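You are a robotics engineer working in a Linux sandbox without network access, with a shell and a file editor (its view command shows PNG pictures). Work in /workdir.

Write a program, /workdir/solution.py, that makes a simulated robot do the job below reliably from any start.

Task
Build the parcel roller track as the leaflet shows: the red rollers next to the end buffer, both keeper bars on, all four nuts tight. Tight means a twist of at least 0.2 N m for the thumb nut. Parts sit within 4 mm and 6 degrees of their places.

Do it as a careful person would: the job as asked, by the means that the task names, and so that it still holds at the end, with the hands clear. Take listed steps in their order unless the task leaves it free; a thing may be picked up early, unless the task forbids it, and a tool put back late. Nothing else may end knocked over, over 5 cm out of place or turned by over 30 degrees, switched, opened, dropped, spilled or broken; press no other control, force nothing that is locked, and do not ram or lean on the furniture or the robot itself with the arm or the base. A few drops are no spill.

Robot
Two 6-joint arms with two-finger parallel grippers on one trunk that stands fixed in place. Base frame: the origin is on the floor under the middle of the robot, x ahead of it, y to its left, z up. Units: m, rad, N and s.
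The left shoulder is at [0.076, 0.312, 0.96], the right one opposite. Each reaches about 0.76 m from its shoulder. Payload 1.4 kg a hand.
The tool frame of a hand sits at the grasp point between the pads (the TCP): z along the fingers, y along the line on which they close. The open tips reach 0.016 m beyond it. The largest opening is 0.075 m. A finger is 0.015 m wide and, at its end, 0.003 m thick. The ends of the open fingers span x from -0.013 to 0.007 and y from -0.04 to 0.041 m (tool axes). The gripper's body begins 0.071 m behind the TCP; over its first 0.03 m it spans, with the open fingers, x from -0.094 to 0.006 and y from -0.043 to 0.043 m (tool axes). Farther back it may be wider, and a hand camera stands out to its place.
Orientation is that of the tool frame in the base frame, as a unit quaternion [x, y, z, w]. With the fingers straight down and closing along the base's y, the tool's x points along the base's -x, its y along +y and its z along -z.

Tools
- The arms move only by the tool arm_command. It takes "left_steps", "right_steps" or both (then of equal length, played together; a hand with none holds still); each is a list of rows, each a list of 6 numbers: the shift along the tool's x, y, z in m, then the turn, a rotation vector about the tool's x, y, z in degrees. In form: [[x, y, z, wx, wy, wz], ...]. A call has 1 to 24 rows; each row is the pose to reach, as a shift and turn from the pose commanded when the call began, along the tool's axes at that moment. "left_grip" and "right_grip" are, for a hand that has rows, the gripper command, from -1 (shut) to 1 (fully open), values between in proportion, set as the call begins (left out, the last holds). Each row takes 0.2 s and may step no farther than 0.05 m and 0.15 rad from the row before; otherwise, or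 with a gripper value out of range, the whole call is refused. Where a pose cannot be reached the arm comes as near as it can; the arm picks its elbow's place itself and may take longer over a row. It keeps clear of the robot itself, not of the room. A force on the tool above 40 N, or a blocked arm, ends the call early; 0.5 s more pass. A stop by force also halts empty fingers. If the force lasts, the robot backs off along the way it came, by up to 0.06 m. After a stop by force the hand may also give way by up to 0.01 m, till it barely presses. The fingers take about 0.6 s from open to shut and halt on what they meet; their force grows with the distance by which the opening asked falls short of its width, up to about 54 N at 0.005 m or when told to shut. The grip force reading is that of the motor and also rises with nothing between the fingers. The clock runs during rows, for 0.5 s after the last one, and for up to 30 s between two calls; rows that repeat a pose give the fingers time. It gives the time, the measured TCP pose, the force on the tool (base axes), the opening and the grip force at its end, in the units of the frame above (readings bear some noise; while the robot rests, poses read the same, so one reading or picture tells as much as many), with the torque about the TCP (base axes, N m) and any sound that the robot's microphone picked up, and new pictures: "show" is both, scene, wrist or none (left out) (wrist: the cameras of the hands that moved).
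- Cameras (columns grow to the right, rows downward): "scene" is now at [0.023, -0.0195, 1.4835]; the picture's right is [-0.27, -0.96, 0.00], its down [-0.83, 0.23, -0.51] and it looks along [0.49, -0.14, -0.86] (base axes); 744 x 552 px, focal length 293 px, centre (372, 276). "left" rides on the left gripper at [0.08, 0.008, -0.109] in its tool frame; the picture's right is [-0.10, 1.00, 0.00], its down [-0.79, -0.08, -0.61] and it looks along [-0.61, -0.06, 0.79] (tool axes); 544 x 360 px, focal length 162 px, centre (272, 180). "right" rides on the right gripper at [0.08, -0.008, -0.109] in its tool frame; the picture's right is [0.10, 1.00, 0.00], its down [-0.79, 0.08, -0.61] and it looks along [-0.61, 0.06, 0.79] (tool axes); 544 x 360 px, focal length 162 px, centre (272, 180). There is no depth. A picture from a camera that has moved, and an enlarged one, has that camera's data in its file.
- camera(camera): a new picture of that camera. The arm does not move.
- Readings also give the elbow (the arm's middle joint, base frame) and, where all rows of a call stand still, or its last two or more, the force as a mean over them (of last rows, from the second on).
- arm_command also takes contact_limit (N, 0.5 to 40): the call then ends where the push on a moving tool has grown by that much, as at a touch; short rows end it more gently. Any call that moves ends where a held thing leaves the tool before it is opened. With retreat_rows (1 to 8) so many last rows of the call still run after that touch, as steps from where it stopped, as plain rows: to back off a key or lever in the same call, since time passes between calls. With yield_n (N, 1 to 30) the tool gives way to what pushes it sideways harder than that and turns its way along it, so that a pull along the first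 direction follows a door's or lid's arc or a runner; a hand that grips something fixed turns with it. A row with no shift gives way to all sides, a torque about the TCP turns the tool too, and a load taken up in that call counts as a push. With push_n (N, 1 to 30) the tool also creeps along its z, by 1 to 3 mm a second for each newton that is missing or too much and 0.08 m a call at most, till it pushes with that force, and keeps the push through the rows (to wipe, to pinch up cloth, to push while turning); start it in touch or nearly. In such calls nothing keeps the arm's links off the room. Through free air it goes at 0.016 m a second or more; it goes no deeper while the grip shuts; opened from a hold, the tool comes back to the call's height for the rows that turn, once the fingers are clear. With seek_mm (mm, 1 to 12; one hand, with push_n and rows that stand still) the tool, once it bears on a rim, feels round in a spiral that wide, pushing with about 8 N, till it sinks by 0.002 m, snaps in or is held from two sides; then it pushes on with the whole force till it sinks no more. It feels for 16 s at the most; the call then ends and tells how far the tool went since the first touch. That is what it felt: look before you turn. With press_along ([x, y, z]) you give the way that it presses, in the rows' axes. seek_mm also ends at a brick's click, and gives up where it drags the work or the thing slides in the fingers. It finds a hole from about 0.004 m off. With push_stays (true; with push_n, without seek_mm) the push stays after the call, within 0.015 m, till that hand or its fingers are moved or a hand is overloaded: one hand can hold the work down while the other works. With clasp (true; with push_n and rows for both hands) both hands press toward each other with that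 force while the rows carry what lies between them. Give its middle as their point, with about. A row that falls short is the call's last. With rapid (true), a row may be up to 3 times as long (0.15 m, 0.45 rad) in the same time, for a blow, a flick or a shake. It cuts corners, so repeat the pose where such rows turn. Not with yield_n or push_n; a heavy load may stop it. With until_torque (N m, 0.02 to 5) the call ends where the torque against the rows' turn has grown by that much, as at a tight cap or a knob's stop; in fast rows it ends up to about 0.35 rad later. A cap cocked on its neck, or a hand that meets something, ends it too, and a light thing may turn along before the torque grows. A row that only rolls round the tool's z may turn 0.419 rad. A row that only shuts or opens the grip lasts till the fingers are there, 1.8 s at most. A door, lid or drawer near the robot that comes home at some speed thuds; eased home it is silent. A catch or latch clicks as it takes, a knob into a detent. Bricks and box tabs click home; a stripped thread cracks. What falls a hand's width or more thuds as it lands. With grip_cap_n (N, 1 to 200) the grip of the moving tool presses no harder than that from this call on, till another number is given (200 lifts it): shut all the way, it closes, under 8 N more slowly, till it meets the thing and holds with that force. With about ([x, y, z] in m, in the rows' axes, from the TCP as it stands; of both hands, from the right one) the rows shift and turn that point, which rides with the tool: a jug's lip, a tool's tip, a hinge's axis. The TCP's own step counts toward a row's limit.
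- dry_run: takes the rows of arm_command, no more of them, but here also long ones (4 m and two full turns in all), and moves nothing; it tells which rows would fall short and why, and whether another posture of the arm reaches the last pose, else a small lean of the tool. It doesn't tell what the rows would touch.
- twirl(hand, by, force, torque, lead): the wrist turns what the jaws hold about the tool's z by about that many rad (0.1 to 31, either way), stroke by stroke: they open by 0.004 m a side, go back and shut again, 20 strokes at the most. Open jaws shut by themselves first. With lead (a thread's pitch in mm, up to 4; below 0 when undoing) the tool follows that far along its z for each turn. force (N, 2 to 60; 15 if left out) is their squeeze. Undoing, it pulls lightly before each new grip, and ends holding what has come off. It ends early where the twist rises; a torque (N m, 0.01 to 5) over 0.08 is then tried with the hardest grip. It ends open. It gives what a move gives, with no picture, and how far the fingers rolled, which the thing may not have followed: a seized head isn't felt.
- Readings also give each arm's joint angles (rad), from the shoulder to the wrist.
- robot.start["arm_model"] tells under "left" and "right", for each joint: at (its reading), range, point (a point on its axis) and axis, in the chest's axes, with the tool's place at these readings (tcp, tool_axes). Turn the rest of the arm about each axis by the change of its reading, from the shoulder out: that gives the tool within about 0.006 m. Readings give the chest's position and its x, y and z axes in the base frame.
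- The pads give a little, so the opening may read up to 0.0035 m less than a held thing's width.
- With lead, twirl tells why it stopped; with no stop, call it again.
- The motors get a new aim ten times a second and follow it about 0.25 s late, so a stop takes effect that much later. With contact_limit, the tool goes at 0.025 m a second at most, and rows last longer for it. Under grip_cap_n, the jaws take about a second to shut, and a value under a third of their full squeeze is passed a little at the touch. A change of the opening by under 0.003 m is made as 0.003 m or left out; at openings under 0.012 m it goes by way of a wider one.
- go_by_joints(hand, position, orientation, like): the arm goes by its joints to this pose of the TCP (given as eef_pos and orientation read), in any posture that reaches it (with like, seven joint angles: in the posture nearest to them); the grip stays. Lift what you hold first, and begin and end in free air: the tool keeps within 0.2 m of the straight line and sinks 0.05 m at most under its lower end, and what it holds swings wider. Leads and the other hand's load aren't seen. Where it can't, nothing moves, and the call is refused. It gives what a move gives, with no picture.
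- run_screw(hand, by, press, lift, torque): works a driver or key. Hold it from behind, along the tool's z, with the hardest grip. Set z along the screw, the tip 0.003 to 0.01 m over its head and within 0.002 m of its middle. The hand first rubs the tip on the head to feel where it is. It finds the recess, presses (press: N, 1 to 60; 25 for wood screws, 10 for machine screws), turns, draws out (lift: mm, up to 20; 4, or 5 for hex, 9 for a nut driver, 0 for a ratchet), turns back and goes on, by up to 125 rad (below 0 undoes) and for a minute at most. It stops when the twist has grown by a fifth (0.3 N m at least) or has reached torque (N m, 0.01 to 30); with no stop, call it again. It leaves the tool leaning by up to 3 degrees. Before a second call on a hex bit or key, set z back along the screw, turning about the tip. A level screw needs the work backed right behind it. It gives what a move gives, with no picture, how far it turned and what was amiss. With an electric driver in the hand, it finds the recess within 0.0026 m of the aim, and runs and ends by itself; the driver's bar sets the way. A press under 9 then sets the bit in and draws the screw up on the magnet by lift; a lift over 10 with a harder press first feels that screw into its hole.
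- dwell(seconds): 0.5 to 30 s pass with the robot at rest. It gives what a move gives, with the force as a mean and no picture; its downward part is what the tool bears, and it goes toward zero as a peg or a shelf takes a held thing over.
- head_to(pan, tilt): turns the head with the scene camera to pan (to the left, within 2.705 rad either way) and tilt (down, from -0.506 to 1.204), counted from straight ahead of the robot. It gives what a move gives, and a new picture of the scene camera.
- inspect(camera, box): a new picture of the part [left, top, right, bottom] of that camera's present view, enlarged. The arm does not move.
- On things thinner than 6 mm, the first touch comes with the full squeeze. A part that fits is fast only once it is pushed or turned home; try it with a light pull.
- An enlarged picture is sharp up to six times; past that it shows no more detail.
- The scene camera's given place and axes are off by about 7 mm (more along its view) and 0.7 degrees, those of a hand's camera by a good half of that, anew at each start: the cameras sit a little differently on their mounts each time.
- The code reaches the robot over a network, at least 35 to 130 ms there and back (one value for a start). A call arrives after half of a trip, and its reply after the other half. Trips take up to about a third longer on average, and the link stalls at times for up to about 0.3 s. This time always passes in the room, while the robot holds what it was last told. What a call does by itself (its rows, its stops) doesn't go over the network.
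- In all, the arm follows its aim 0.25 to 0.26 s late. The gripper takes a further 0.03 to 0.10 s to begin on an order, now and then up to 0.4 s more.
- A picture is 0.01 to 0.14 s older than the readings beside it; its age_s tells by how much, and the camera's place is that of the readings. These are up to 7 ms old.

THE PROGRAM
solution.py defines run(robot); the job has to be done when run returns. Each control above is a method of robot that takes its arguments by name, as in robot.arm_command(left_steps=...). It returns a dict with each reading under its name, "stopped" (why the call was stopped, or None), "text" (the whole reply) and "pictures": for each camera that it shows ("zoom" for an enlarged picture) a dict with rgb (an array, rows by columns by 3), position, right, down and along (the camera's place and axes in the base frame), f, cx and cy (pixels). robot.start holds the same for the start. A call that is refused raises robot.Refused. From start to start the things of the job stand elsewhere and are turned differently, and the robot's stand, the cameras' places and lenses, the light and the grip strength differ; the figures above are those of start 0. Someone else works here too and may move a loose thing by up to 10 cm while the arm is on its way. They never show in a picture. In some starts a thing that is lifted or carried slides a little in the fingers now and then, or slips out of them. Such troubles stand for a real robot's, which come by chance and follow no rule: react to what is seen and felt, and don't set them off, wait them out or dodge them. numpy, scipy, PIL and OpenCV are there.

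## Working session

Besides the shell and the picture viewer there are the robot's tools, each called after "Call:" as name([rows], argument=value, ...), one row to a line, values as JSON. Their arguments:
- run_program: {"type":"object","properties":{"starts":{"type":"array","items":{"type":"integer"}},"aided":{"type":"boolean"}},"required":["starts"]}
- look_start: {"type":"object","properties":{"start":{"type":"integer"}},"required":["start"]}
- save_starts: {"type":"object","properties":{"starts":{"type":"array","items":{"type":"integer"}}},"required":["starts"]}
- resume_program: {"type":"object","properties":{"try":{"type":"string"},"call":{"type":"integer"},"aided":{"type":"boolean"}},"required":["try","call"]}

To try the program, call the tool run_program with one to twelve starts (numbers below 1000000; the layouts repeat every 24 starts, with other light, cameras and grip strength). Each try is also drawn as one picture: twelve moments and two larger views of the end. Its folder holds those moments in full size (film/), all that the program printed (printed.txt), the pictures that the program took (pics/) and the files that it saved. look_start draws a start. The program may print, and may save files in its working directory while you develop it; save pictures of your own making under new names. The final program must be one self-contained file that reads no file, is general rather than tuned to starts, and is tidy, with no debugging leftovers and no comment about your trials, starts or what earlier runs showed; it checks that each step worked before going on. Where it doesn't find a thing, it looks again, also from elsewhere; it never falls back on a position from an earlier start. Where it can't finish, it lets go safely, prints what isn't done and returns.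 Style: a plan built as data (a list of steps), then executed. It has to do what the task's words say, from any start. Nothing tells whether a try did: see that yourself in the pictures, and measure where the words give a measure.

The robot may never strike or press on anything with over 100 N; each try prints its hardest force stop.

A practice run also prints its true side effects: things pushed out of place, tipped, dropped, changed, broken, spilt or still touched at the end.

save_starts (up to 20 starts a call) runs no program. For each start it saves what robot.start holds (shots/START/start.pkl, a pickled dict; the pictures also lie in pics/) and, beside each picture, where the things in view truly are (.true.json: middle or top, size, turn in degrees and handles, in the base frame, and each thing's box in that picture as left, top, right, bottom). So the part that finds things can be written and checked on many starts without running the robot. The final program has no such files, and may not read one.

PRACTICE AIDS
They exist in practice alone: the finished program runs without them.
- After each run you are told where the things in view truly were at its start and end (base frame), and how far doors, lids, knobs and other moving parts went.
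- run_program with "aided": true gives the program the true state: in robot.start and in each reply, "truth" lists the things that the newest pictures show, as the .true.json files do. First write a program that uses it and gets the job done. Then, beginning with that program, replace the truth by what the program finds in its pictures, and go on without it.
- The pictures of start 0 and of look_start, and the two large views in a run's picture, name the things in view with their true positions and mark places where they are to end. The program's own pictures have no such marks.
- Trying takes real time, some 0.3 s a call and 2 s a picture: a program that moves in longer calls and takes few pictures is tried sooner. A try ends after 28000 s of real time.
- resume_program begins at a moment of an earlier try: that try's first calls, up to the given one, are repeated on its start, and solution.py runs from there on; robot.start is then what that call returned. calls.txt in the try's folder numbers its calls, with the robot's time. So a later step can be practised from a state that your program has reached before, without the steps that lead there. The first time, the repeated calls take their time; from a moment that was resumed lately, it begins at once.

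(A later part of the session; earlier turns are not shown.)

```bash
cd /workdir/dev; cat p8_moves.py pa_run.py x0.py
```

```text
# ---------------------------------------------------------------- moves among the parts

EMPTY = 0.004       # an opening that none of the parts leaves


def unstopped(reason):
    if reason:
        raise Trouble(f"a move was {reason}")


def way_out(T):
    """The steepest way up in which the pads slide along what is between them."""
    return unit(EZ - T[:3, 1] * T[2, 1])


class Worker:
    """Reaching, taking and letting go, each checked by the readings or a picture."""

    CARRY = 0.115       # height of the TCP over the table on the way

    def __init__(self, robot):
        self.body = Body(robot)
        self.scene = Scene(self.body)
        self.hands = self.body.hands

    def held(self, hand):
        return next((part for part in self.scene.parts if hand in part.grips), None)

    def nearest_hand(self, point):
        return min(self.hands, key=lambda hand: length(hand.chain.base - point))

    def lifted(self, T, height=CARRY):
        return shifted(T, EZ * max(0.0, self.scene.table.p[2] + height - T[2, 3]))

    def aloft(self, hand, T):
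        """T raised until the hand and its load pass over all the parts."""
        part = self.held(hand)
        hang = T[2, 3] - apply(T @ inv(part.grips[hand]), part.shape.points)[:, 2].min() if part else 0
        return self.lifted(T, max(self.CARRY, self.CARRY - 0.023 + hang))

    def clearance(self, T, opening, but=()):
        """How far a hand at T stays from the table and the parts."""
        skin = apply(T, hand_skin(opening))
        berth = np.r_[np.zeros(len(skin) - len(GRIPPER_SKIN)), np.full(len(GRIPPER_SKIN), 6 * MM)]
        room = (skin[:, 2] - berth).min() - self.scene.table.p[2]
        for part in self.scene.parts:
            if part not in but and not part.grips:
                points = apply(inv(part.T), skin)
                near = np.all((points > part.shape.low - 0.012) & (points < part.shape.high + 0.012), 1)
                room = min(room, (part.shape.distance(points[near]) - berth[near]).min(initial=1))
        return room

    def ease(self, hand, T, opening, but=()):
        """How easy it is to work at T: 0 with room all round, less as reach or clearance get tight, or None."""
        reach = min(hand.room(T), hand.room(self.lifted(T)) + 0.004)
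        clear = self.clearance(T, opening, but) if reach > 0.006 else 0
        if clear < 0.5 * MM:
            return None
        return 4 * min(0, reach / 0.03 - 1) + 4 * min(0, clear / (4 * MM) - 1)

    def move(self, ways, **options):
        """Takes the hands through lists of true poses."""
        unstopped(self.body.move({hand: [hand.reading_for(T) for T in way] for hand, way in ways.items()}, **options))

    def travel(self, goals, **options):
        """Up, across and down to the goals. Hands that have none get out of the way first."""
        def across(hand, T):
            path = hand.path(*(hand.reading_for(self.aloft(hand, end)) for end in (hand.T, T)))
            shares = np.linspace(0, 1, 5 if self.held(hand) else 2)
            return [self.aloft(hand, hand.truly(path(share))) for share in shares]

        self.park([hand for hand in self.hands if hand not in goals])
        self.move({hand: across(hand, T) + [T] for hand, T in goals.items()}, **options)
        for hand in goals:
            if not hand.aim_known or length(gap(hand.aim, hand.read)[:3]) > 0.012:
                hand.aim, hand.aim_known = hand.read, True

    def park(self, hands):
        homes = {hand: pose((0.25, 0.47 * hand.outward, self.scene.table.p[2] + 0.25),
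                            tool_turn(0.5 * hand.outward, 0.2)) for hand in hands}
        homes = {hand: T for hand, T in homes.items() if length(gap(hand.T, T) * (1, 1, 1, 0.1, 0.1, 0.1)) > 0.04}
        if homes:
            self.move({hand: [self.lifted(hand.T), self.lifted(shifted(hand.T, -0.04 * EX), 0.15), T]
                       for hand, T in homes.items()}, speed=0.22)

    def step_to(self, goals, speed=0.05, **options):
        """Moves the aims by what the hands lack to their goals."""
        ways = {hand: [nudged(hand.aim, gap(hand.read, hand.reading_for(T)))] for hand, T in goals.items()}
        unstopped(self.body.move(ways, speed=speed, **options))

    def settle(self, goals, within, tries=4):
        """Corrects until the hands are at their goals, within the given shifts and turns in the base's axes."""
        for _ in range(tries):
            off = {hand: T for hand, T in goals.items() if np.any(np.abs(gap(hand.T, T)) > within)}
            if not off:
                return True
            self.step_to(off)
        return False

    def grip(self, hands, opening):
        self.body.play({hand: [hand.aim] for hand in hands}, opening=opening)

    def see(self, hands, *parts, zoom_on=None):
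        """Looks with the hands' cameras, and makes sure that the parts are where they were thought to be."""
        self.scene.look(hands, zoom_on, parts)
        for part in parts:
            witnesses = [part] + [bar for bar in self.scene.all("bar") if bar.parent is part and bar.sought > 50]
            if any(hand.opening < EMPTY for hand in part.grips):
                raise Trouble(f"the {part.kind} has slipped out of the fingers")
            if part.shape and max(witness.share for witness in witnesses) < (0.35 if part.grips else 0.5):
                if part.kind in ROLLERS and not part.grips:
                    self.scene.remove(part)
                raise Trouble(f"the {part.kind} is not where it was ({part.seen} of {part.sought} edge points)")

    def take(self, part, grasps, opening, width, hover, askew=0.0):
        """Takes a part; grasps gives each hand's pose in the part's axes. Askew, it may stay that much wider."""
        hands = list(grasps)

        def goals(back=0.0):
            return {hand: shifted(part.T @ G, back * way_out(part.T @ G)) for hand, G in grasps.items()}

        if not all(hand.calibrated for hand in hands):
            self.travel({hand: self.lifted(T) for hand, T in goals(hover).items()}, opening=opening)
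            self.see(hands, part)
            self.move({hand: [T] for hand, T in goals(hover).items()})
        else:
            self.travel(goals(hover), opening=opening)
        self.see(hands, part)
        self.settle(goals(hover), doubt((2, 2, 6), 1.5), 2)
        self.step_to(goals())
        self.settle(goals(), doubt((2.5, 2.5, 2), 1.5), 3)
        if any(length(hand.p - T[:3, 3]) > 6 * MM for hand, T in goals().items()):
            raise Trouble(f"the fingers do not get down round the {part.kind}")
        self.grip(hands, 0)
        if any(not width - 5 * MM < hand.opening < width + askew + 3 * MM for hand in hands):
            raise Trouble(f"the fingers did not shut on the {part.kind}")
        part.origin, part.seat, part.fallen = (part.parent, part.local), None, False
        part.put(part.T, hands[0])
        part.hold(hands)
        for hand, G in part.grips.items():
            G[:3, 3] += G[:3, 1] * (G[:3, 1] @ (grasps[hand] - G)[:3, 3])
        part.follow()

    def goals(self, part, holder, seat, height):
        """The hands' poses that have the part which they grip at a height over its seat."""
        return {hand: shifted(holder.T @ seat @ G, EZ * height) for hand, G in part.grips.items()}

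    def bring_over(self, part, holder, seat, height):
        hands = list(part.grips)
        self.move({hand: [shifted(hand.T, 0.03 * EZ)] for hand in hands}, speed=0.08)
        self.travel(self.goals(part, holder, seat, height))
        self.see(hands, part, holder)

    def misses(self, part, seat):
        """How far the hands are from holding the part in its seat on the frame: sideways and upward."""
        misses = np.array([hand.p - T[:3, 3] for hand, T in self.goals(part, self.scene.frame, seat, 0.0).items()])
        return np.linalg.norm(misses[:, :2], axis=1).max(), misses[:, 2].max()

    def onto_pins(self, part, seat, depth):
        """Lowers a part until its holes have caught the studs or pins, whose tips it meets that high over its seat.

        A single camera is least sure along its line of sight, so later tries aim a little nearer and farther.
        """
        frame, hands = self.scene.frame, list(part.grips)

        def lower(height):
            self.step_to(self.goals(part, frame, aim, depth + height))
            return self.misses(part, aim)

        self.bring_over(part, frame, seat, depth + 0.016)
        sight = unit(hands[0].camera.T[:3, 2] * (1, 1, 0)) @ frame.T[:3, :3] * (len(hands) == 1)
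        for attempt, aside in enumerate((0, 0, 0, 2, -2, 0, 3.5, -3.5, 0, 0)):
            aim = shifted(seat, sight * aside * MM)
            lower(0.008)
            self.see(hands, part, frame, zoom_on=part)
            if lower(0.003)[0] < (1.5 + attempt / 4) * MM:
                sunk = depth - lower(-0.008)[1]
                if sunk > 0.0055 or sunk > 0.001 and depth - lower(-0.009)[1] > 0.0055:
                    part.origin = None
                    return
            self.move({hand: [T] for hand, T in self.goals(part, frame, aim, depth + 0.02).items()}, speed=0.05)
        raise Trouble(f"the {part.kind} does not go onto its pins")

    def slide_down(self, part, seat):
        """Works a part down its pins, level and with a shake. Where it catches, it is eased up and shaken wider."""
        hands, rows = list(part.grips), np.arange(1, 25)
        shake = np.c_[11 * np.sin(rows * 2 * np.pi / 5), 9 * np.sin(rows * 2 * np.pi / 8), 0 * rows] * MM
        shake *= np.minimum(1, (24 - rows) / 4)[:, None]
        height, caught = self.misses(part, seat)[1], False
        for _ in range(14):
            sink, width = (0.008, 1.0) if caught else (0.012, 0.4)
            goals = self.goals(part, self.scene.frame, seat, max(-0.003, height - sink))
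            steps = {hand: gap(hand.read, hand.reading_for(T)) for hand, T in goals.items()}
            unstopped(self.body.play({hand: [shifted(nudged(hand.aim, step * min(1, k / 14)), width * v)
                                             for k, v in zip(rows, shake)] for hand, step in steps.items()}))
            before, height = height, self.misses(part, seat)[1]
            if height < 0.003:
                return
            caught = height > 0.012 or before - height < 0.003
            if before - height < 0.003:
                self.move({hand: [shifted(hand.T, 0.004 * EZ)] for hand in hands}, speed=0.05)
                height = self.misses(part, seat)[1]
        raise Trouble(f"the {part.kind} sticks on its pins")

    def set_down(self, part, holder, place):
        """Lays a part on the table, on the rollers or into a roller's slot."""
        self.bring_over(part, holder, place, 0.028)
        self.settle(self.goals(part, holder, place, 0.028), doubt((2, 2, 8), 1), 2)
        self.step_to(self.goals(part, holder, place, 0.012))
        self.settle(self.goals(part, holder, place, 0.012), doubt((1.5, 1, 3), 0.6), 3)
        self.step_to(self.goals(part, holder, place, -0.003))
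        self.let_go(part, holder, place)

    def let_go(self, part, holder, place=None, back=0.04):
        """Opens the fingers and draws them back. The part is then at the place, or else where they held it."""
        hands = list(part.grips)
        part.follow()
        part.put(part.T if place is None else holder.T @ place, holder)
        part.hold([])
        self.grip(hands, hands[0].last_open)
        self.withdraw(hands, back)

    def withdraw(self, hands, back):
        self.move({hand: [shifted(hand.T, back * way_out(hand.T))] for hand in hands}, speed=0.08)

    def free_place(self, part, allowed=lambda spot: True, R=None):
        """The nearest free place on the table where the hands can stand the part that they hold: flat, or tilted as R."""
        scene, R = self.scene, turn(EZ * yaw_of(part.T)) if R is None else R
        height = -(part.shape.points @ R[2]).min()
        spots = apply(scene.table.T, SPOTS[::2, ::2].reshape(-1, 3))
        spots = sorted(spots[scene.room_at(spots) > 0.035], key=lambda spot: length(spot - part.p))
        for spot, eighth in product(filter(allowed, spots), (0, 1, -1, 2, -2, 3, -3, 4)):
            place = flat_pose([*spot[:2], height], eighth * np.pi / 4) @ pose(R=R)
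            if scene.room_at(apply(place, part.shape.points[::10])).min() > 0.02:
                eases = [self.ease(hand, T, hand.last_open) for hand, T in self.goals(part, scene.table, place, 0.0).items()]
                if None not in eases and min(eases) > -1.5:
                    return place
        raise Trouble(f"there is no free place for the {part.kind}")

    def put_back(self, part):
        """Lays a part where it came from, or on a free place if that is out of reach."""
        holder, place = part.origin
        if any(hand.room(T) < 0.006 for hand, T in self.goals(part, holder, place, 0.028).items()):
            holder, place = self.scene.table, self.free_place(part)
        self.set_down(part, holder, place)

    def lower_to_touch(self, hands):
        for hand in hands:
            lowest = self.scene.table.p[2] + 0.02
            self.body.move({hand: [shifted(hand.read, EZ * min(0.0, lowest - hand.p[2]))]}, contact_limit=8)

    def free_hands(self):
        """Puts down what the hands still hold, and opens and lifts them."""
        for part in [part for part in self.scene.parts if part.grips]:
            holding = [hand for hand in part.grips if hand.opening > EMPTY]
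            try:
                if len(holding) == len(part.grips):
                    self.put_back(part) if part.origin else self.let_go(part, self.scene.frame)
            except Trouble as trouble:
                print(f"  while putting the {part.kind} down: {trouble}")
            if part.grips:
                self.lower_to_touch([hand for hand in part.grips if hand.opening > EMPTY])
                self.grip(list(part.grips), holding[0].last_open if holding else Hand.WIDEST / 2)
                self.scene.remove(part)
        for hand in self.hands:
            if hand.p[2] < self.scene.table.p[2] + self.CARRY - 0.01 or hand.opening < EMPTY:
                self.grip([hand], hand.last_open)
                self.withdraw([hand], 0.04)


# ---------------------------------------------------------------- the plan

PLAN = [
    ("find the parts", Job.find_parts),
    ("steel roller into slot 6", Job.roller, "steel", 5),
    ("red rollers to the buffer's end", Job.gather_reds),
    *[(f"steel roller into slot {slot + 1}", Job.roller, "steel", slot) for slot in (3, 4, 2, 1, 0)],
    *[(f"red roller into slot {slot + 1}", Job.roller, "red", slot) for slot in (6, 7)],
    ("clear the table before the frame", Job.clear_front),
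    ("near keeper bar", Job.bar, "near"),
    ("draw the frame within reach", Job.pull_frame),
    ("far keeper bar", Job.bar, "far"),
    *[(f"thumb nut {index + 1} on and tight", Job.nut, index) for index in range(4)],
    ("end buffer", Job.buffer),
    ("check the track", Job.check),
]
TRIES = 6


def carry_out(job, name, step, *arguments):
    """Tries a step, after trouble again with free hands and a new survey. Tells whether it is done."""
    for attempt in range(TRIES):
        try:
            if attempt:
                job.free_hands()
                job.find_parts()
            step(job, *arguments)
            return True
        except (Trouble, job.body.robot.Refused) as trouble:
            print(f"{name}: {trouble}")
    return False


def work(job):
    for number, entry in enumerate(PLAN):
        if not carry_out(job, *entry):
            job.free_hands()
            job.park(job.hands)
            print("Not done:", "; ".join(name for name, *_ in PLAN[number:]))
            return
    print("The track is built.")


def run(robot):
    work(Job(robot))


# ---- development aids
import pickle as _pk, base64 as _b64, zlib as _z, time as _time, traceback as _tb
np.set_printoptions(precision=4,suppress=True,linewidth=170)
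RESUME=None
U=np.r_[[1000]*3,[180/np.pi]*3]
def fmt(g): return ' '.join('%5.1f'%v for v in g*U[:len(g)])
def light(r):
    r=dict(r); r['pictures']={k:{a:b for a,b in v.items() if a!='rgb'} for k,v in r.get('pictures',{}).items()}; return r
class Logged:
    def __init__(s,robot):
        s._r=robot; s.start=robot.start; s.Refused=robot.Refused; s.log=[]; s.state=None; s.base=0; s.t=0
        if RESUME:
            s.state=_pk.loads(_z.decompress(_b64.b64decode(RESUME))); s.now=robot.start; s.start=s.state['start']; s.base=s.state['call']
    def __getattr__(s,name):
        def f(**k):
            r=getattr(s._r,name)(**k); s.log.append(dict(name=name,args=k,reply=light(r))); s.t=r.get('time',s.t)
            if r.get('stopped'): T_('STOP',r['stopped'][:150])
            if r.get('sound') or 'thud' in r.get('text',''): T_('SOUND',r.get('sound'))
            return r
        return f
    def save(s): _pk.dump(dict(start=s._r.start,log=s.log),open('log.pkl','wb'))
_ROBOT=[None]; _TRACE=[None]
def T_(*a):
    r=_ROBOT[0]
    if _TRACE[0] is None: _TRACE[0]=open('trace.txt','w')
    print('%4d %6.1f'%(r.base+len(r.log),r.t),*a,file=_TRACE[0],flush=True)
def plain(o): return {k:v for k,v in vars(o).items() if isinstance(v,(np.ndarray,int,float,bool,str,set,np.number,np.bool_))}
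def state_of(j):
    r=j.body.robot; s=j.scene; nodes=[s.table]+j.hands+s.parts
    return dict(seats=1,start=light(r.start),call=r.base+len(r.log),reply=light(j.body.reply),greens=j.body.greens,hands=[(plain(h),h.camera.local,[f.local for f in h.fingers]) for h in j.hands],
        scene=plain(s),job=plain(j),table=s.table.local,eye=s.eye and s.eye.local,
        parts=[(p.kind,nodes.index(p.parent),p.local,{j.hands.index(h):G for h,G in p.grips.items()},p.origin and p.origin[0] in nodes and (nodes.index(p.origin[0]),p.origin[1]),plain(p)) for p in s.parts])
def mark(j,name):
    st=state_of(j); _pk.dump(st,open(f"state_{st['call']}.pkl",'wb')); T_('MARK',name)
def make(robot):
    _ROBOT[0]=robot; j=Job(robot); st=robot.state
    if st:
        s=j.scene; j.body.greens=st['greens']; j.body.reply=st['reply']; vars(s).update(st['scene']); vars(j).update(st['job']); s.table.local=st['table']; s.eye=None if st['eye'] is None else Thing('camera',st['eye'])
        for h,(v,c,fs) in zip(j.hands,st['hands']):
            vars(h).update(v); h.camera.local=c
            for f,l in zip(h.fingers,fs): f.local=l
        s.parts=[Thing(p[0],np.eye(4)) for p in st['parts']]; nodes=[s.table]+j.hands+s.parts
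        for t,(k,i,l,g,*more) in zip(s.parts,st['parts']):
            if more: vars(t).update(more[1]); t.origin=(nodes[more[0][0]],more[0][1]) if more[0] else None
            t.parent,t.local,t.grips=nodes[i],l,{j.hands[h]:G for h,G in g.items()}
            if 'seats' not in st and t.parent.kind in('frame','rack'):
                q=min(RACK_SEATS if t.parent.kind=='rack' else {'bar':BAR_SEATS,'nut':NUT_SEATS,'buffer':[BUFFER_SEAT]}.get(k,ROLLER_SEATS),key=lambda q:length((q-l)[:3,3]))
                if length((q-l)[:2,3])<0.007: t.seat=q@flat_pose((0,0,0),np.pi*(l[0,0]<0))
    return j
def _wrap(cls,name,before=None,after=None):
    old=getattr(cls,name)
    def new(s,*a,**k):
        b=before(s,*a,**k) if before else None
        r=old(s,*a,**k)
        if after: after(s,r,b,*a,**k)
        return r
    setattr(cls,name,new)
def _where(p): return '%s(%s %.0f%s)'%(p.kind,' '.join('%.3f'%v for v in p.p),yaw_of(p.T)/DEG,' FALLEN %.0f'%(np.arccos(np.clip(p.T[2,2],-1,1))/DEG) if p.fallen else '')
_wrap(Scene,'look',lambda s,hands,*a,**k:({h:h.T for h in hands},{p:p.local for p in s.parts}),
      lambda s,r,b,hands,*a,**k:T_('  look',' '.join(h.side[0]+'['+fmt(gap(b[0][h],h.T))+']' for h in hands),
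            ' '.join('%s %d/%d%s'%(p.kind,p.seen,p.sought,'['+fmt(gap(b[1][p],p.local))+']' if length(gap(b[1][p],p.local)[:3])>0.0015 or p.grips else '') for p in s.parts
                     if p in b[1] and (p.grips or p.kind in('frame','rack','bar') or min(length(p.p-h.p) for h in hands)<0.06) and p.local is not b[1][p])))
_wrap(Scene,'survey',None,lambda s,r,b,*a,**k:T_('survey missing',s.missing(),' '.join(_where(p) for p in s.parts if p.parent is s.table),'| load',' '.join(p.kind[:3] for p in s.parts if p.parent is s.frame)))
_wrap(Worker,'take',lambda s,part,grasps,*a,**k:T_('take',_where(part),' '.join('%s tilt %.0f'%(h.side,np.arccos(-(part.T@G)[2,2])/DEG) for h,G in grasps.items())),
      lambda s,r,b,part,grasps,*a,**k:T_('  taken',' '.join('['+fmt(gap(G,part.grips[h]))+'] %.4f'%h.opening for h,G in grasps.items())))
_wrap(Worker,'misses',None,lambda s,r,b,part,seat:T_('  miss',' | '.join(fmt(h.p-T[:3,3])+' F '+str(h.force) for h,T in s.goals(part,s.scene.frame,seat,0.0).items())))
_wrap(Worker,'let_go',lambda s,part,holder,place=None,*a,**k:T_('  let go',part.kind,'' if place is None else ' '.join('['+fmt(gap(T,h.T))+'] F '+str(h.force) for h,T in s.goals(part,holder,place,0.0).items())))
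_wrap(Job,'twist',None,lambda s,r,b,hand,nut,torque:T_('  twist',r,hand.torque[2],'asked %.2f'%torque,'h %.1f'%((nut.local[2,3]-NUT_SEATS[0][2,3])/MM)))
_wrap(Job,'examine',None,lambda s,r,b,part:T_('  examined',_where(part),part.parent.kind))
_wrap(Job,'pull_needed',None,lambda s,r,b:T_('  pull needed %.3f'%r))
_carry_out=carry_out
def carry_out(job,name,step,*a):
    mark(job,name); return _carry_out(job,name,step,*a)
_init=Trouble.__init__
def _tr(s,*a): _init(s,*a); T_('TROUBLE',*a)
Trouble.__init__=_tr
_wrap(Worker,'free_hands',lambda s:mark(s,'free hands'))
FIRST=LAST=None; RECOVER=False
def run(robot):
    global PLAN
    robot=Logged(robot)
    try:
        j=make(robot)
        if FIRST: PLAN=PLAN[[e[0] for e in PLAN].index(FIRST):]
        if LAST: PLAN=PLAN[:[e[0] for e in PLAN].index(LAST)+1]
        if RECOVER: PLAN=[('recover',lambda j:(j.free_hands(),j.find_parts()))]+PLAN
        work(j)
    finally:
        robot.save()
```

```bash
cd /workdir/dev; sed -n 1,300p p9_job.py
```

```text
# ---------------------------------------------------------------- the steps of the job

ROLLER_WIDTH, ROLLER_OPENING = 0.0282, 0.039
AXLE_WIDTH, AXLE_OPENING = 0.008, 0.017
BAR_WIDTH, BAR_OPENING = 0.016, 0.027
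NUT_WIDTH, NUT_OPENING = 0.0266, 0.04
BUFFER_WIDTH, BUFFER_OPENING = 0.022, 0.04
PITCH = 0.001
TWIST = 0.42        # N m beyond the arm's own friction: twice what the leaflet asks
BAR_LEANS = (0, 10, 20, 25, 30, 35)
NUT_LEANS, NUT_YAWS = (10, 20, 30, 35), np.arange(-135, 136, 15) * DEG
TURNING_LEANS = np.linspace(-38, 38, 11) * DEG
BUFFER_LEANS = (0, 10, -10, 20, -20)
BUFFER_SEATS = [BUFFER_SEAT @ flat_pose((0, 0, 0), yaw) for yaw in (0, np.pi)]
LOOKOUTS = ((0.4, 0.48, 0), (0.54, 0.25, -90), (0.48, 0.3, 90))     # x, y and yaw of the left hand; the right one mirrors


def bar_grasp(hand, T, lean):
    """The grasp by the hole on the hand's side of a bar that lies at T, with the camera beyond the bar's end."""
    end = hand.outward * np.sign(T[1, 0])
    return pose(np.array([end * (BAR_HOLE + lean / 8), 0, 12]) * MM, tool_turn(np.pi * (end > 0), lean * DEG))


def nut_grasp(p, yaw, lean):
    """The hand's pose round an upright nut whose middle is at p."""
    return flat_pose(p, yaw) @ pose(np.array([-lean / 6, 0, 13.5]) * MM, tool_turn(0, lean * DEG))


def buffer_grasp(side, tip, lean, along):
    """A grasp across the buffer's thickness with the fingers tipped towards its +x, and the opening that it needs."""
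    if tip < 0:
        G, opening = buffer_grasp(side, -tip, lean, along)
        return flat_pose((0, 0, 0), np.pi) @ G, opening
    tilt, gap_mm = turn(-EY * tip * DEG), 9
    cos, _, sin = across = tilt @ EX
    R = tilt @ tool_turn(side * np.pi / 2, lean * DEG)
    lowest = -20 + (gap_mm + 3) * sin + 6 * abs(np.sin(lean * DEG))
    near_tip = np.array([-11, along, max(lowest, 25 - (30 + 22 * sin) / cos)])
    width = ((11, 0, 25) - near_tip) @ across
    return pose((near_tip + across * width / 2 - 16 * R[:, 2]) * MM, R), (width + 2 * gap_mm) * MM


def one_of(parts, name):
    if not parts:
        raise Trouble(f"no loose {name} is in sight")
    return parts[0]


def standing_out(part, seat):
    """How far the part's highest corner is above where it is with the part in its seat."""
    corners = np.array(list(product(*zip(part.shape.low, part.shape.high))))
    return apply(part.local, corners)[:, 2].max() - apply(seat, corners)[:, 2].max()


class Job(Worker):
    """The steps. Each starts from what the scene shows, so it can be tried again, and does nothing if it is done."""

    def __init__(self, robot):
        super().__init__(robot)
        self.tight = set()

    def survey(self):
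        """Surveys the table, and seeks what is missing with the hands' cameras. What is at a new place may have fallen."""
        scene = self.scene
        known = [(part.kind, part.p) for part in scene.parts if not part.fallen]
        self.park(self.hands)
        scene.survey()
        for (x, y, yaw), hand in product(LOOKOUTS, self.hands):
            T = pose((x, y * hand.outward, scene.table.p[2] + 0.14), tool_turn(yaw * hand.outward * DEG))
            if scene.missing() and hand.room(T) > 0.01:
                self.travel({hand: T})
                scene.find_missing(scene.look([hand])[0], list(scene.parts))
        for part in self.loose_nuts() + scene.all(*ROLLERS):
            if known and all(kind != part.kind or length(part.p - p) > 0.008 for kind, p in known):
                part.put(part.T, scene.table)
                part.seat, part.fallen = None, True

    def examine(self, part):
        """Has a close look at how a part lies."""
        view = self.nut_hold(self.hands, NUT_LEANS, [Thing(part.kind, self.lifted(part.T))])
        if view:
            _, hand, _, T = view
            self.travel({hand: T}, opening=NUT_OPENING)
            self.see([hand], part, zoom_on=part if part.kind == "nut" else None)
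            self.scene.sort_in(part)

    def find_parts(self):
        """Finds all parts, and stands fallen nuts upright again."""
        for _ in range(8):
            self.survey()
            for part in self.scene.all("nut", *ROLLERS):
                if part.fallen:
                    self.examine(part)
            nut = next((nut for nut in self.loose_nuts() if nut.fallen), None)
            if not nut:
                return
            self.turn_over(nut)
        raise Trouble("a fallen nut cannot be stood upright")

    def check(self):
        self.find_parts()
        scene = self.scene
        kinds = ["steel"] * 6 + ["red"] * 2 + ["bar"] * 2 + ["nut"] * 4 + ["buffer"]
        parts = [scene.at(scene.frame, seat) for seat in ROLLER_SEATS + BAR_SEATS + NUT_SEATS + [BUFFER_SEAT]]
        wrong = [kind for kind, part in zip(kinds, parts) if not part or part.kind != kind]
        if wrong:
            raise Trouble(f"not seen in place: {', '.join(wrong)}")

    def roller_move(self, hand, roller, holder, seat, start=None):
        """The easiest way for a hand to move a roller into a seat: (ease, grasp, seat as turned for it), or None."""
        start = roller.T if start is None else start
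        toward = np.sign(start[:3, 1] @ (hand.chain.base - start[:3, 3]))
        target = holder.T @ seat
        target = target @ flat_pose((0, 0, 0), np.pi * (np.sign(target[:3, 1] @ (hand.chain.base - target[:3, 3])) != toward))
        best = None
        for height, offset, lean in product((6, 11, 15) if roller.seat is None else (6,), (0, 15, 30), (20, 10, 0, 30, 37)):
            ease = -abs(lean - 15) / 25 - offset / 20 - (height - 6) / 4
            if best and ease <= best[0]:
                continue
            G = pose(np.array([0, toward * offset, height]) * MM, tool_turn(-toward * np.pi / 2, lean * DEG))
            pick = self.easiest_spin(hand, start, G, roller)
            place = pick and self.easiest_spin(hand, target, G, roller)
            if place and (not best or ease + pick[0] + place[0] > best[0]):
                best = ease + pick[0] + place[0], pick[1] @ G, inv(holder.T) @ target @ place[1] @ inv(pick[1])
        return best

    def easiest_spin(self, hand, T, G, roller):
        """A roller may be held from any side: the easiest turn of the grasp G about its axis."""
        best = None
        for angle in (0, 10, -10, 20, -20, 30, -30):
            if not best or -abs(angle) / 15 > best[0]:
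                spin = pose(R=turn(EY * angle * DEG))
                ease = self.ease(hand, T @ spin @ G, ROLLER_OPENING, [roller])
                if ease is not None and (not best or ease - abs(angle) / 15 > best[0]):
                    best = ease - abs(angle) / 15, spin
        return best

    def carry_roller(self, hand, roller, holder, seat, move):
        _, grasp, turned_seat = move
        self.take(roller, {hand: grasp}, ROLLER_OPENING, ROLLER_WIDTH, 0.035)
        self.set_down(roller, holder, turned_seat)
        roller.local = roller.seat = seat
        self.see([hand], roller)

    def drag_clear(self, roller):
        """Drags a fallen roller by its axle to where there is more room round it, and rather towards the arm."""
        holds, way = [], unit(roller.T[:3, 1] * (1, 1, 0))
        for hand, end, flip, lean in product(self.hands, (-1, 1), (-1, 1), (0, 15, 30)):
            camera_side = flip * end * way
            tips = apply(roller.T, EY * end * 0.078) - 0.006 * EZ
            T = pose(tips, tool_turn(np.arctan2(*-camera_side[1::-1]), flip * lean * DEG)) @ pose(-0.016 * EZ)
            ease = self.ease(hand, T, AXLE_OPENING)
            if ease is not None:
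                holds.append((ease - lean / 30, hand, T))
        if holds:
            _, hand, T = max(holds, key=first_of)
            spine = apply(roller.T, np.outer(np.linspace(-0.055, 0.055, 9), EY))
            others = [part for part in self.scene.parts if part is not roller]

            def merit(shift):
                room = min(part.shape.distance(apply(inv(part.T), spine + shift)).min() for part in others)
                return min(room, 0.028) - 0.05 * length(roller.p + shift - hand.chain.base)

            shift = max((turn(EZ * k * np.pi / 4) @ EX * far for k in range(8) for far in (0.008, 0.016, 0.024)), key=merit)
            self.take(roller, {hand: inv(roller.T) @ T}, AXLE_OPENING, AXLE_WIDTH, 0.035)
            self.settle({hand: shifted(hand.T, shift)}, doubt(2, 2))
            self.let_go(roller, self.scene.table)
            roller.fallen = True

    def deliver(self, rollers, holder, seat):
        """Brings one of the rollers into a seat, by way of a free slot of the frame if one hand cannot do it."""
        scene = self.scene
        for group in rollers:
            options = [(move, hand, roller) for roller in group for hand in self.hands
                       if (move := self.roller_move(hand, roller, holder, seat))]
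            if options:
                move, hand, roller = max(options, key=lambda option: option[0][0])
                return self.carry_roller(hand, roller, holder, seat, move)
        options, stops = [], ROLLER_SEATS if holder is scene.frame else ROLLER_SEATS[:6]
        for roller in [roller for group in rollers for roller in group]:
            for stop in (stop for stop in stops if stop is not seat and not scene.at(scene.frame, stop)):
                for first, second in (self.hands, self.hands[::-1]):
                    there = self.roller_move(first, roller, scene.frame, stop)
                    onward = there and self.roller_move(second, roller, holder, seat, scene.frame.T @ stop)
                    if onward:
                        options.append((there[0] + onward[0], first, roller, stop, there))
        if not options:
            if roller.seat is None:
                self.drag_clear(roller)
            raise Trouble("no hand reaches both a roller and its slot")
        ease, hand, roller, stop, move = max(options, key=first_of)
        self.carry_roller(hand, roller, scene.frame, stop, move)
        self.deliver([[roller]], holder, seat)

    def spare(self, kind):
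        """The rollers of a kind to choose from: any that lie astray, or those at the buffer's end and the others."""
        frame = self.scene.frame
        placed = [self.scene.at(frame, seat) for seat in (ROLLER_SEATS[6:] if kind == "red" else ROLLER_SEATS[:6])]
        loose = [roller for roller in self.scene.all(kind) if roller not in placed]
        astray = [roller for roller in loose if roller.parent.kind != "rack"]
        if astray or not loose:
            return [[one_of(astray, kind + " roller")]]
        return [[roller for roller in loose if ((inv(frame.T) @ roller.T)[0, 3] > 0) == end] for end in (True, False)]

    def roller(self, kind, slot):
        frame, seat = self.scene.frame, ROLLER_SEATS[slot]
        if not self.scene.at(frame, seat):
            self.deliver(self.spare(kind), frame, seat)

    def gather_reds(self):
        """Moves the red rollers to the rack at the buffer's end, while there are slots free to hand them over in."""
        scene = self.scene
        rack = max(scene.all("rack"), key=lambda rack: (inv(scene.frame.T) @ rack.T)[0, 3])
        reds = [roller for roller in scene.all("red") if roller.parent is not rack]
        for roller, seat in zip(reds, [seat for seat in RACK_SEATS if not scene.at(rack, seat)]):
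            self.deliver([[roller]], rack, seat)

    def bar_seats(self):
        """The seats of the bars: on the near rail and on the far one."""
        return sorted(BAR_SEATS, key=lambda seat: (self.scene.frame.T @ seat)[0, 3])

    def loose_bars(self):
        """The bars that are not on their studs: a fallen one first, then by their nearness, one on the rollers last."""
        frame = self.scene.frame
        loose = [bar for bar in self.scene.all("bar") if not self.scene.on_studs(bar)]
        return sorted(loose, key=lambda bar: (not bar.fallen, bar.parent is frame, length(bar.p - frame.p)))

    def bar_hold(self, bar, place, tip):
        """The easiest hold by a bar's holes, with the hands tipped about its length, that also serves at the place.

        Gives (ease, the tip as a pose, grasps, opening), or None.
        """
        roll = pose(R=turn(EX * tip * DEG))
        opening = BAR_OPENING + BAR_WIDTH * abs(np.sin(tip * DEG))
        total, grasps = -abs(tip) / 4, {}
        for hand in self.hands:
            options = []
            for lean in BAR_LEANS:
                G = bar_grasp(hand, bar.T, lean)
                eases = [self.ease(hand, bar.T @ roll @ G, opening, [bar]), self.ease(hand, place @ G, BAR_OPENING, [bar])]
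                if None not in eases:
                    options.append((sum(eases) - abs(lean - 20) / 30, roll @ G))
            if not options:
                return None
            ease, grasps[hand] = max(options, key=first_of)
            total += ease
        return total, roll, grasps, opening

    def take_bar(self, bar, *seats):
        """Takes a bar in both hands, for the first of the seats that they reach. Gives that, turned as the bar lies."""
        frame = self.scene.frame
        tips = (0,) if self.scene.on_studs(bar) else (0, 8, -8, 16, -16, 24, -24)
        for seat in seats:
            seat = seat @ flat_pose((0, 0, 0), np.pi * (bar.T[:3, 0] @ frame.T[:3, 0] < 0))
            holds = [hold for tip in tips if (hold := self.bar_hold(bar, frame.T @ seat, tip))]
            if holds:
                break
        else:
            raise Trouble("the hands do not reach a keeper bar or its place")
        _, roll, grasps, opening = max(holds, key=first_of)
        self.take(bar, grasps, opening, BAR_WIDTH, 0.03, askew=opening - BAR_OPENING)
        bar.put(bar.T @ roll)       # the pads turn it square to themselves
        bar.hold(self.hands)
        for hand in self.hands:
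            hand.last_open = BAR_OPENING
        return seat

    def pull_needed(self):
        """How far the frame has to come towards the robot for the hands to work at its far rail."""
        place = self.scene.frame.T @ self.bar_seats()[1] @ pose(EZ * 0.035)
        for pull in np.arange(0, 0.2, 0.005):
            T = shifted(place, -pull * EX)
            if all(max(hand.room(T @ bar_grasp(hand, T, lean)) for lean in BAR_LEANS) > 0.02 for hand in self.hands):
                return pull
        raise Trouble("the frame's far rail cannot be brought within reach")

    def clear_front(self):
        """Makes way for the frame to be pulled: the second bar goes onto the rollers, nuts to the side."""
        scene, frame, pull = self.scene, self.scene.frame, self.pull_needed()
        bars, near = self.loose_bars(), self.bar_seats()[0]

        def berth(points):
            points = np.concatenate([points + (step, 0, 0.01) for step in np.linspace(0, pull, 12)])
            return frame.shape.distance(apply(inv(frame.T), points)).min() if pull else np.inf

        def from_bars(point):
            return min((bar.shape.distance(apply(inv(bar.T), [point]))[0] for bar in bars), default=np.inf)

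        self.move_nuts_aside(from_bars)
        for bar in [bar for bar in bars if bar.fallen][:1] or bars[1:]:
            if bar.fallen or bar.parent is scene.table and berth(apply(bar.T, bar.shape.points)) < 0.036:
                rests = [on_frame(np.mean(STUDS), y * np.sign(near[1, 3]), AXLE_Z + 14.1 + 8) for y in (25, 33, 40)]
                self.set_down(bar, frame, self.take_bar(bar, *rests))
                self.see(self.hands, bar)
        self.move_nuts_aside(lambda point: min(berth(point[None]), from_bars(point)))

    def bar(self, which):
        frame, seat = self.scene.frame, self.bar_seats()[which == "far"]
```

```bash
cd /workdir/dev; sed -n 301,544p p9_job.py; cat rp.py; cat tr.sh
```

```text
        bar = self.scene.at(frame, seat)
        if bar and bar.seat is not None:
            return
        if bar:
            seat = self.take_bar(bar, seat)
            bar.origin = None
        else:
            bar = one_of(self.loose_bars(), "keeper bar")
            seat = self.take_bar(bar, seat)
            self.onto_pins(bar, seat, (STUD_TOP - RAIL_TOP) * MM)
        self.slide_down(bar, seat)
        self.let_go(bar, frame, seat)
        self.see(self.hands, bar)
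        if standing_out(bar, seat) > 2.5 * MM:
            raise Trouble("a keeper bar is not down on its rail")
        bar.seat = seat

    def pull_frame(self):
        """Draws the frame nearer by the bar on its near studs, until the far studs are within reach."""
        frame, pull = self.scene.frame, self.pull_needed()
        if pull > 0.005 and not self.scene.at(frame, self.bar_seats()[1]):
            bar = self.scene.at(frame, self.bar_seats()[0])
            seat = self.take_bar(bar, self.bar_seats()[0])
            goals, bar.origin = self.goals(bar, frame, seat, 0.0), None
            for _ in range(25):
                left = {hand: (hand.p - T[:3, 3])[0] + pull + 0.003 for hand, T in goals.items()}
                if max(left.values()) < 0.004:
                    break
                ahead = max(0.0, np.mean(list(left.values())) - 0.015)
                self.step_to({hand: shifted(T, (ahead - pull - 0.003) * EX) for hand, T in goals.items()}, speed=0.04)
            self.body.move({hand: [hand.read] for hand in self.hands}, speed=0.05)
            bar.follow()
            moved = bar.T @ inv(seat)
            frame.put(flat_pose([*moved[:2, 3], frame.p[2]], yaw_of(moved)))
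            self.let_go(bar, frame, seat)
            bar.seat = seat
            self.see(self.hands, frame, bar)

    def stroke_range(self, hand, place, lean):
        """The longest run of yaws in which a hand can work at a nut's place: its lowest and its highest."""
        yaws = np.arange(-150, 151, 5) * DEG
        ok = [min(hand.room(nut_grasp(place + EZ * rise, yaw, lean)) for rise in (0, 0.03)) > 0.014 for yaw in yaws]
        runs = np.flatnonzero(np.diff(np.r_[0, ok, 0])).reshape(-1, 2)
        return yaws[max(runs, key=np.ptp) - (0, 1)] if len(runs) else np.zeros(2)

    def nut_work(self, seat):
        """The hand for a nut's seat, its lean, and the yaws at which its strokes begin and end."""
        place, options = (self.scene.frame.T @ seat)[:3, 3], []
        for hand, lean in product(self.hands, NUT_LEANS):
            yaws, own_end = self.stroke_range(hand, place, lean), hand.outward * (place - self.scene.frame.p)[1] > 0
            options.append((min(np.ptp(yaws) / DEG, 190) - lean / 2 + 30 * own_end, hand, lean, yaws))
        _, hand, lean, yaws = max(options, key=first_of)
        half = min(np.ptp(yaws), np.pi) / 2
        if half < 15 * DEG:
            raise Trouble("a stud is out of reach")
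        return hand, lean, yaws.mean() + half, yaws.mean() - half

    def loose_nuts(self):
        return [nut for nut in self.scene.all("nut") if nut.parent is self.scene.table]

    def nut_hold(self, hands, leans, nuts):
        """The easiest way to take one of the upright nuts: (ease, hand, nut, the hand's pose), or None."""
        options = []
        for hand, nut, lean, yaw in product(hands, nuts, leans, NUT_YAWS):
            T = nut_grasp(nut.p, yaw, lean)
            ease = self.ease(hand, T, NUT_OPENING, [nut])
            if ease is not None:
                options.append((ease - abs(yaw) / 2 - 5 * length(nut.p - hand.chain.base), hand, nut, T))
        return max(options, key=first_of, default=None)

    def take_nut(self, hold):
        if not hold:
            raise Trouble("no hand reaches a nut")
        _, hand, nut, T = hold
        self.take(nut, {hand: inv(nut.T) @ T}, NUT_OPENING, NUT_WIDTH, 0.03)
        return nut

    def move_nut(self, nuts, allowed):
        """Stands one of the nuts on the nearest free spot that is allowed."""
        nut = self.take_nut(self.nut_hold(self.hands, (0, *NUT_LEANS), nuts))
        hands = list(nut.grips)
        self.set_down(nut, self.scene.table, self.free_place(nut, allowed))
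        self.see(hands, nut)

    def move_nuts_aside(self, berth):
        """Moves the nuts that stand too near to something; berth tells how far a point is from that."""
        for nut in self.loose_nuts():
            if berth(nut.p) < 0.032:
                self.move_nut([nut], lambda spot: berth(spot) > 0.045)

    def fetch_nut(self, hand, lean):
        """Takes a nut with that lean of the hand. If none stands where it can, one is moved there first."""
        def handy(spot):
            eases = (self.ease(hand, nut_grasp(spot + 0.009 * EZ, yaw, lean), NUT_OPENING) for yaw in NUT_YAWS)
            return any(ease is not None and ease > -1.5 for ease in eases)

        nuts = self.loose_nuts()
        if one_of(nuts, "thumb nut") and not self.nut_hold([hand], [lean], nuts):
            self.move_nut(nuts, handy)
        return self.take_nut(self.nut_hold([hand], [lean], nuts))

    def turn_over(self, nut):
        """Takes a fallen nut across its axis and sets it down on the table, as nearly upright as the hand can lean."""
        heading = np.arctan2(nut.T[1, 2], nut.T[0, 2])
        yaws = NUT_YAWS if abs(nut.T[2, 2]) > 0.97 else (wrap(heading), wrap(heading + np.pi))
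        options = []
        for hand, yaw, lean in product(self.hands, yaws, TURNING_LEANS):
            T = pose(nut.p, tool_turn(yaw, lean)) @ pose(-0.013 * EZ)
            ease = self.ease(hand, T, NUT_OPENING, [nut])
            if ease is not None:
                ends = [tool_turn(np.copysign(np.pi / 2, yaw), end) @ (inv(T) @ nut.T)[:3, :3] for end in TURNING_LEANS]
                R = max(ends, key=lambda end: end[2, 2])
                options.append((ease - np.arccos(min(R[2, 2], 1)) / (8 * DEG) - abs(lean), hand, nut, T, R))
        *hold, R = max(options, key=first_of, default=[None])
        self.take_nut(hold)
        place = self.free_place(nut, lambda spot: self.scene.room_at(spot[None])[0] > 0.05, R)
        self.set_down(nut, self.scene.table, place)
        nut.fallen = True

    def nut(self, index):
        frame, seat = self.scene.frame, NUT_SEATS[index]
        nut = self.scene.at(frame, seat)
        if nut and index in self.tight:
            return
        self.tight.discard(index)
        hand, lean, begin, end = self.nut_work(seat)
        if nut:
            self.travel({hand: nut_grasp(nut.p + 0.03 * EZ, begin, lean)}, opening=NUT_OPENING)
        else:
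            nut = self.fetch_nut(hand, lean)
            spin = begin - yaw_of(frame.T @ seat @ nut.grips[hand] @ pose(R=DOWN))
            self.onto_pins(nut, seat @ flat_pose((0, 0, 0), spin), (STUD_TOP - RAIL_TOP - 16) * MM)
            self.let_go(nut, frame, back=0.002)
            nut.local, nut.seat = shifted(seat, EZ * (nut.local - seat)[2, 3]), seat
        self.screw_down(hand, nut, seat, lean, begin, end)
        self.tight.add(index)
        self.withdraw([hand], 0.035)

    def screw_down(self, hand, nut, seat, lean, begin, end):
        """Turns a nut stroke by stroke until it sits on the bar and stands a firm twist."""
        def arc(first, last, rise=0.0):
            yaws = np.linspace(first, last, int(abs(last - first) / 0.27) + 2)[1:]
            return [hand.reading_for(nut_grasp(nut.p + rise * EZ, yaw, lean)) for yaw in yaws]

        def yaw():
            return yaw_of(hand.T @ pose(R=DOWN))

        def height():
            return (nut.local - seat)[2, 3]

        free, turned, snug = [0.1], 0.0, False
        for stroke in range(80):
            if stroke < 2 or stroke % 4 == 0 or snug:
                self.see([hand], nut, zoom_on=nut if snug else None)
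            self.settle({hand: nut_grasp(nut.p, begin, lean)}, doubt((2.5, 2.5, 1.5), 2), 3)
            start = hand.aim
            self.grip([hand], 0)
            if abs(hand.opening - NUT_WIDTH) > 0.004:
                raise Trouble("the fingers did not shut on the nut")
            tight = snug and self.twist(hand, nut, np.median(free) + TWIST)
            snug = not tight and bool(self.body.move({hand: arc(yaw(), end, -0.001)}, until_torque=0.2))
            free += [] if snug else [hand.torque[2]]
            self.grip([hand], NUT_OPENING)
            if tight:
                return
            turned += begin - yaw()
            sunk = np.clip(PITCH * (begin - yaw()) / (2 * np.pi), 0, max(height(), 0))
            nut.local = shifted(nut.local, -sunk * EZ)
            if turned > 2 * np.pi * 10:
                break
            if stroke < 1:
                self.see([hand], nut)
            self.body.move({hand: arc(yaw(), begin, 0.002)[:-1] + [shifted(start, -sunk * EZ)]})
        raise Trouble("a nut does not get tight")

    def twist(self, hand, nut, torque):
        """Turns a nut on in small steps. Tells whether the twist reached that torque."""
        for _ in range(7):
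            centre = apply(hand.aim @ inv(hand.T), nut.p)
            self.body.play({hand: [pose(centre, turn(-EZ * 5 * DEG)) @ pose(-centre) @ hand.aim]})
            if hand.torque[2] > torque:
                return True
        return False

    def buffer_hold(self, buffer, leans, to_seat):
        """The easiest way to take the standing buffer: (ease, hand, grasp, opening, tip), or None."""
        best = None
        for tip, lean, along, side, hand in product(range(0, 60, 4), leans, (0, -15, 15), (-1, 1), self.hands):
            base = -tip / 8 - abs(lean) / 12 - abs(along) / 25
            if best and base <= best[0]:
                continue
            tip *= np.sign(buffer.T[:3, 0] @ (buffer.p - hand.chain.base))
            G, opening = buffer_grasp(side, tip, lean, along)
            T, upright = buffer.T @ G, pose(R=turn(EY * tip * DEG)) @ G
            ease = self.ease(hand, T, opening, [buffer])
            way_in = (shifted(T, back * way_out(T)) for back in (0.012, 0.025, 0.037, 0.05))
            if ease is None or any(self.ease(hand, step, opening, [buffer]) is None for step in way_in):
                continue
            if to_seat:
                ends = [self.ease(hand, self.scene.frame.T @ seat @ upright, BUFFER_OPENING, [buffer]) for seat in BUFFER_SEATS]
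                ease += max((end for end in ends if end is not None), default=-np.inf)
            if base + ease > (best[0] if best else -np.inf):
                best = base + ease, hand, G, opening, tip
        return best

    def take_buffer(self, buffer, hold):
        """Takes the buffer, with the fingers tipped as far as the reach needs. The pads then turn it towards their plane."""
        if not hold:
            raise Trouble("no hand reaches the end buffer")
        _, hand, G, opening, tip = hold
        self.take(buffer, {hand: G}, opening, BUFFER_WIDTH, 0.05, askew=opening - BUFFER_OPENING)
        way = np.sign(tip) or 1
        rest = way * np.clip((hand.opening + 0.001 - BUFFER_WIDTH) / 0.02, 0, abs(tip) * DEG)
        edge, across = np.array([11 * way, 0, 25]) * MM, way * turn(-EY * tip * DEG) @ EX
        onto_pad = across * (hand.opening / 2 - across @ (edge - buffer.grips[hand][:3, 3]))
        buffer.put(buffer.T @ pose(edge + onto_pad, turn(EY * (rest - tip * DEG))) @ pose(-edge))
        buffer.hold([hand])
        hand.last_open = BUFFER_OPENING
        self.withdraw([hand], 0.05)
        self.see([hand], buffer, zoom_on=buffer)
        return hand

    def fetch_buffer(self, buffer):
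        """Takes the buffer in a grip that suits its pins. If it stands too far off for that, brings it nearer first."""
        hold = self.buffer_hold(buffer, BUFFER_LEANS, True)
        if not hold:
            hand = self.take_buffer(buffer, self.buffer_hold(buffer, (*BUFFER_LEANS, 35, -35, 50), False))
            base = self.nearest_hand((self.scene.frame.T @ BUFFER_SEAT)[:3, 3]).chain.base
            place = self.free_place(buffer, lambda spot: length((spot - base)[:2]) < 0.48)
            self.set_down(buffer, self.scene.table, place)
            self.see([hand], buffer)
            hold = self.buffer_hold(buffer, BUFFER_LEANS, True)
        return self.take_buffer(buffer, hold)

    def buffer(self):
        frame = self.scene.frame
        if not self.scene.at(frame, BUFFER_SEAT):
            buffer = one_of(self.scene.all("buffer"), "end buffer")
            hand = self.fetch_buffer(buffer)
            seat = max(BUFFER_SEATS, key=lambda seat: hand.room(frame.T @ seat @ buffer.grips[hand]))
            self.onto_pins(buffer, seat, (PIN_TOP - TIE_TOP) * MM)
            self.slide_down(buffer, seat)
            self.let_go(buffer, frame, seat, 0.045)
            self.see([hand], buffer, zoom_on=buffer)
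"""Offline replays: at(run,start,call) gives the job (in the present code) as it stood after that call of a logged try."""
from lib import *
import os,re,glob,io,contextlib
from PIL import Image
_x0=open('/workdir/dev/x0.py').read()
exec(compile(_x0,'x0','exec'))
class End(BaseException): pass
def folder(run,start): return f'/workdir/runs/{run:03d}_start{start}'
_logs={}
def log_of(run,start):
    if (run,start) not in _logs:
        d=folder(run,start); L=pickle.load(open(d+'/log.pkl','rb'))
        files=sorted((f for f in glob.glob(d+'/pics/*.png') if not f.split('/')[-1].startswith('000')),key=lambda f:int(f.split('/')[-1].split('_')[0])); k=0
        for c in L['log']:
            for name,shot in c['reply']['pictures'].items(): assert name in files[k],(name,files[k]); shot['file']=files[k]; k+=1
        marks=[(int(l.split()[0]),l.split('MARK ')[1].strip()) for l in open(d+'/trace.txt') if ' MARK ' in l]
        L['marks'],L['base']=marks,marks[0][0]
        _logs[run,start]=L
    return _logs[run,start]
def reply_of(L,call):
    r=dict(L['log'][call-1-L['base']]['reply']); r['pictures']={k:dict(v,rgb=np.array(Image.open(v['file']).convert('RGB'))) for k,v in r['pictures'].items()}; return r
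class Fake:
    class Refused(Exception): pass
    def __init__(s,L,call,end=10**9,loose=False): s.L,s.i,s.end,s.start,s.loose=L,call,end,L['start'],loose
    def __getattr__(s,name):
        def f(**k):
            L=s.L
            if s.i>=s.end or s.i-L['base']>=len(L['log']): raise End(f'call {s.i}')
            if L['log'][s.i-L['base']]['name']!=name: raise End(f'call {s.i+1}: {name} asked, log has {L["log"][s.i-L["base"]]["name"]}')
            s.i+=1; return reply_of(L,s.i)
        return f
def state_at(run,start,call):
    cache=f'/tmp/states/{run}_{start}_{call}.pkl'; d=folder(run,start)
    if os.path.exists(f'{d}/state_{call}.pkl'): return pickle.load(open(f'{d}/state_{call}.pkl','rb'))
    if not os.path.exists(cache):
        os.makedirs('/tmp/states',exist_ok=True); L=log_of(run,start)
        c0,name=[m for m in L['marks'] if m[0]<=call and m[1]!='free hands'][-1]
        c1,n1=[m for m in L['marks'] if m[0]<=call][-1]; recover=n1=='free hands'; c0=c1
        G={}; exec(compile(open(d+'/solution.py').read(),'solution','exec'),G); G['RESUME']=None; G['DROPS']={}; G['mark']=lambda *a:None; G['_TRACE'][0]=open('/dev/null','w')
        r=G['Logged'](Fake(L,c0,call)); r.state=pickle.load(open(f'{d}/state_{c0}.pkl','rb')); r.start=r.state['start']; r.base=c0
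        j=G['make'](r); G['PLAN']=[('recover',lambda j:(j.free_hands(),j.find_parts()))]*recover+G['PLAN'][[e[0] for e in G['PLAN']].index(G['FIRST'] if name=='recover' else name):]
        try:
            with contextlib.redirect_stdout(io.StringIO()): G['work'](j)
        except End as e:
            if r._r.i!=call: print('replay ended at',e)
        pickle.dump(G['state_of'](j),open(cache,'wb'))
    return pickle.load(open(cache,'rb'))
def at(run,start,call,trace=True):
    import sys
    st=state_at(run,start,call); L=log_of(run,start); _TRACE[0]=sys.stdout if trace else open('/dev/null','w')
    r=Logged(Fake(L,call)); r.state=st; r.start=st['start']; r.base=call
    j=make(r); shots=j.shots=[]; old=j.body.developed
    def developed(*a): shots.append(old(*a)); return shots[-1]
    j.body.developed=developed
    return j
def show(j,pictures=None,mag=1.3,path='/tmp/m.png',cols=2):
    ims=[overlay(p,j.scene.things,mag=mag*544/p.size[0],wanted=[t for t in j.scene.things if t.kind!='hand']) for p in pictures or j.shots]
    montage(ims,min(cols,len(ims)),path)
def next_look(j):
    """Does the look that the log has next."""
    f=j.body.robot._r; L=f.L; calls=L['log'][f.i-L['base']:][:4]; hands=[]
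    for c in calls:
        if c['name']=='camera' and c['args']['camera'] not in [h.side for h in hands]: hands.append(j.hands[HANDS.index(c['args']['camera'])])
        else: break
    zoom=None
    if len(calls)>len(hands) and calls[len(hands)]['name']=='inspect' and hands[0].calibrated: zoom=min(j.scene.parts,key=lambda p:length(p.p-hands[0].p))
    j.scene.look(hands,zoom); return hands
if __name__=='__main__':
    import sys
    pics=[];ims=[]
    for spec in sys.argv[1:]:
        run,start,call=map(int,spec.split(':')); j=at(run,start,call); next_look(j)
        ims+=[overlay(p,j.scene.things,mag=float(os.environ.get('MAG',1.3))*544/p.size[0],wanted=[t for t in j.scene.things if t.kind!='hand']) for p in j.shots]
    montage(ims,min(2,len(ims)),'/tmp/m.png')
#!/bin/bash
# tr.sh RUN START [pattern]: the trace without the standing parts
sed -E 's/ (frame|rack|bar|buffer|nut)\([-0-9. ]*\)//g' /workdir/runs/$(printf %03d $1)_start$2/trace.txt | grep -E "${3:-.}" | cut -c1-${W:-230}
```

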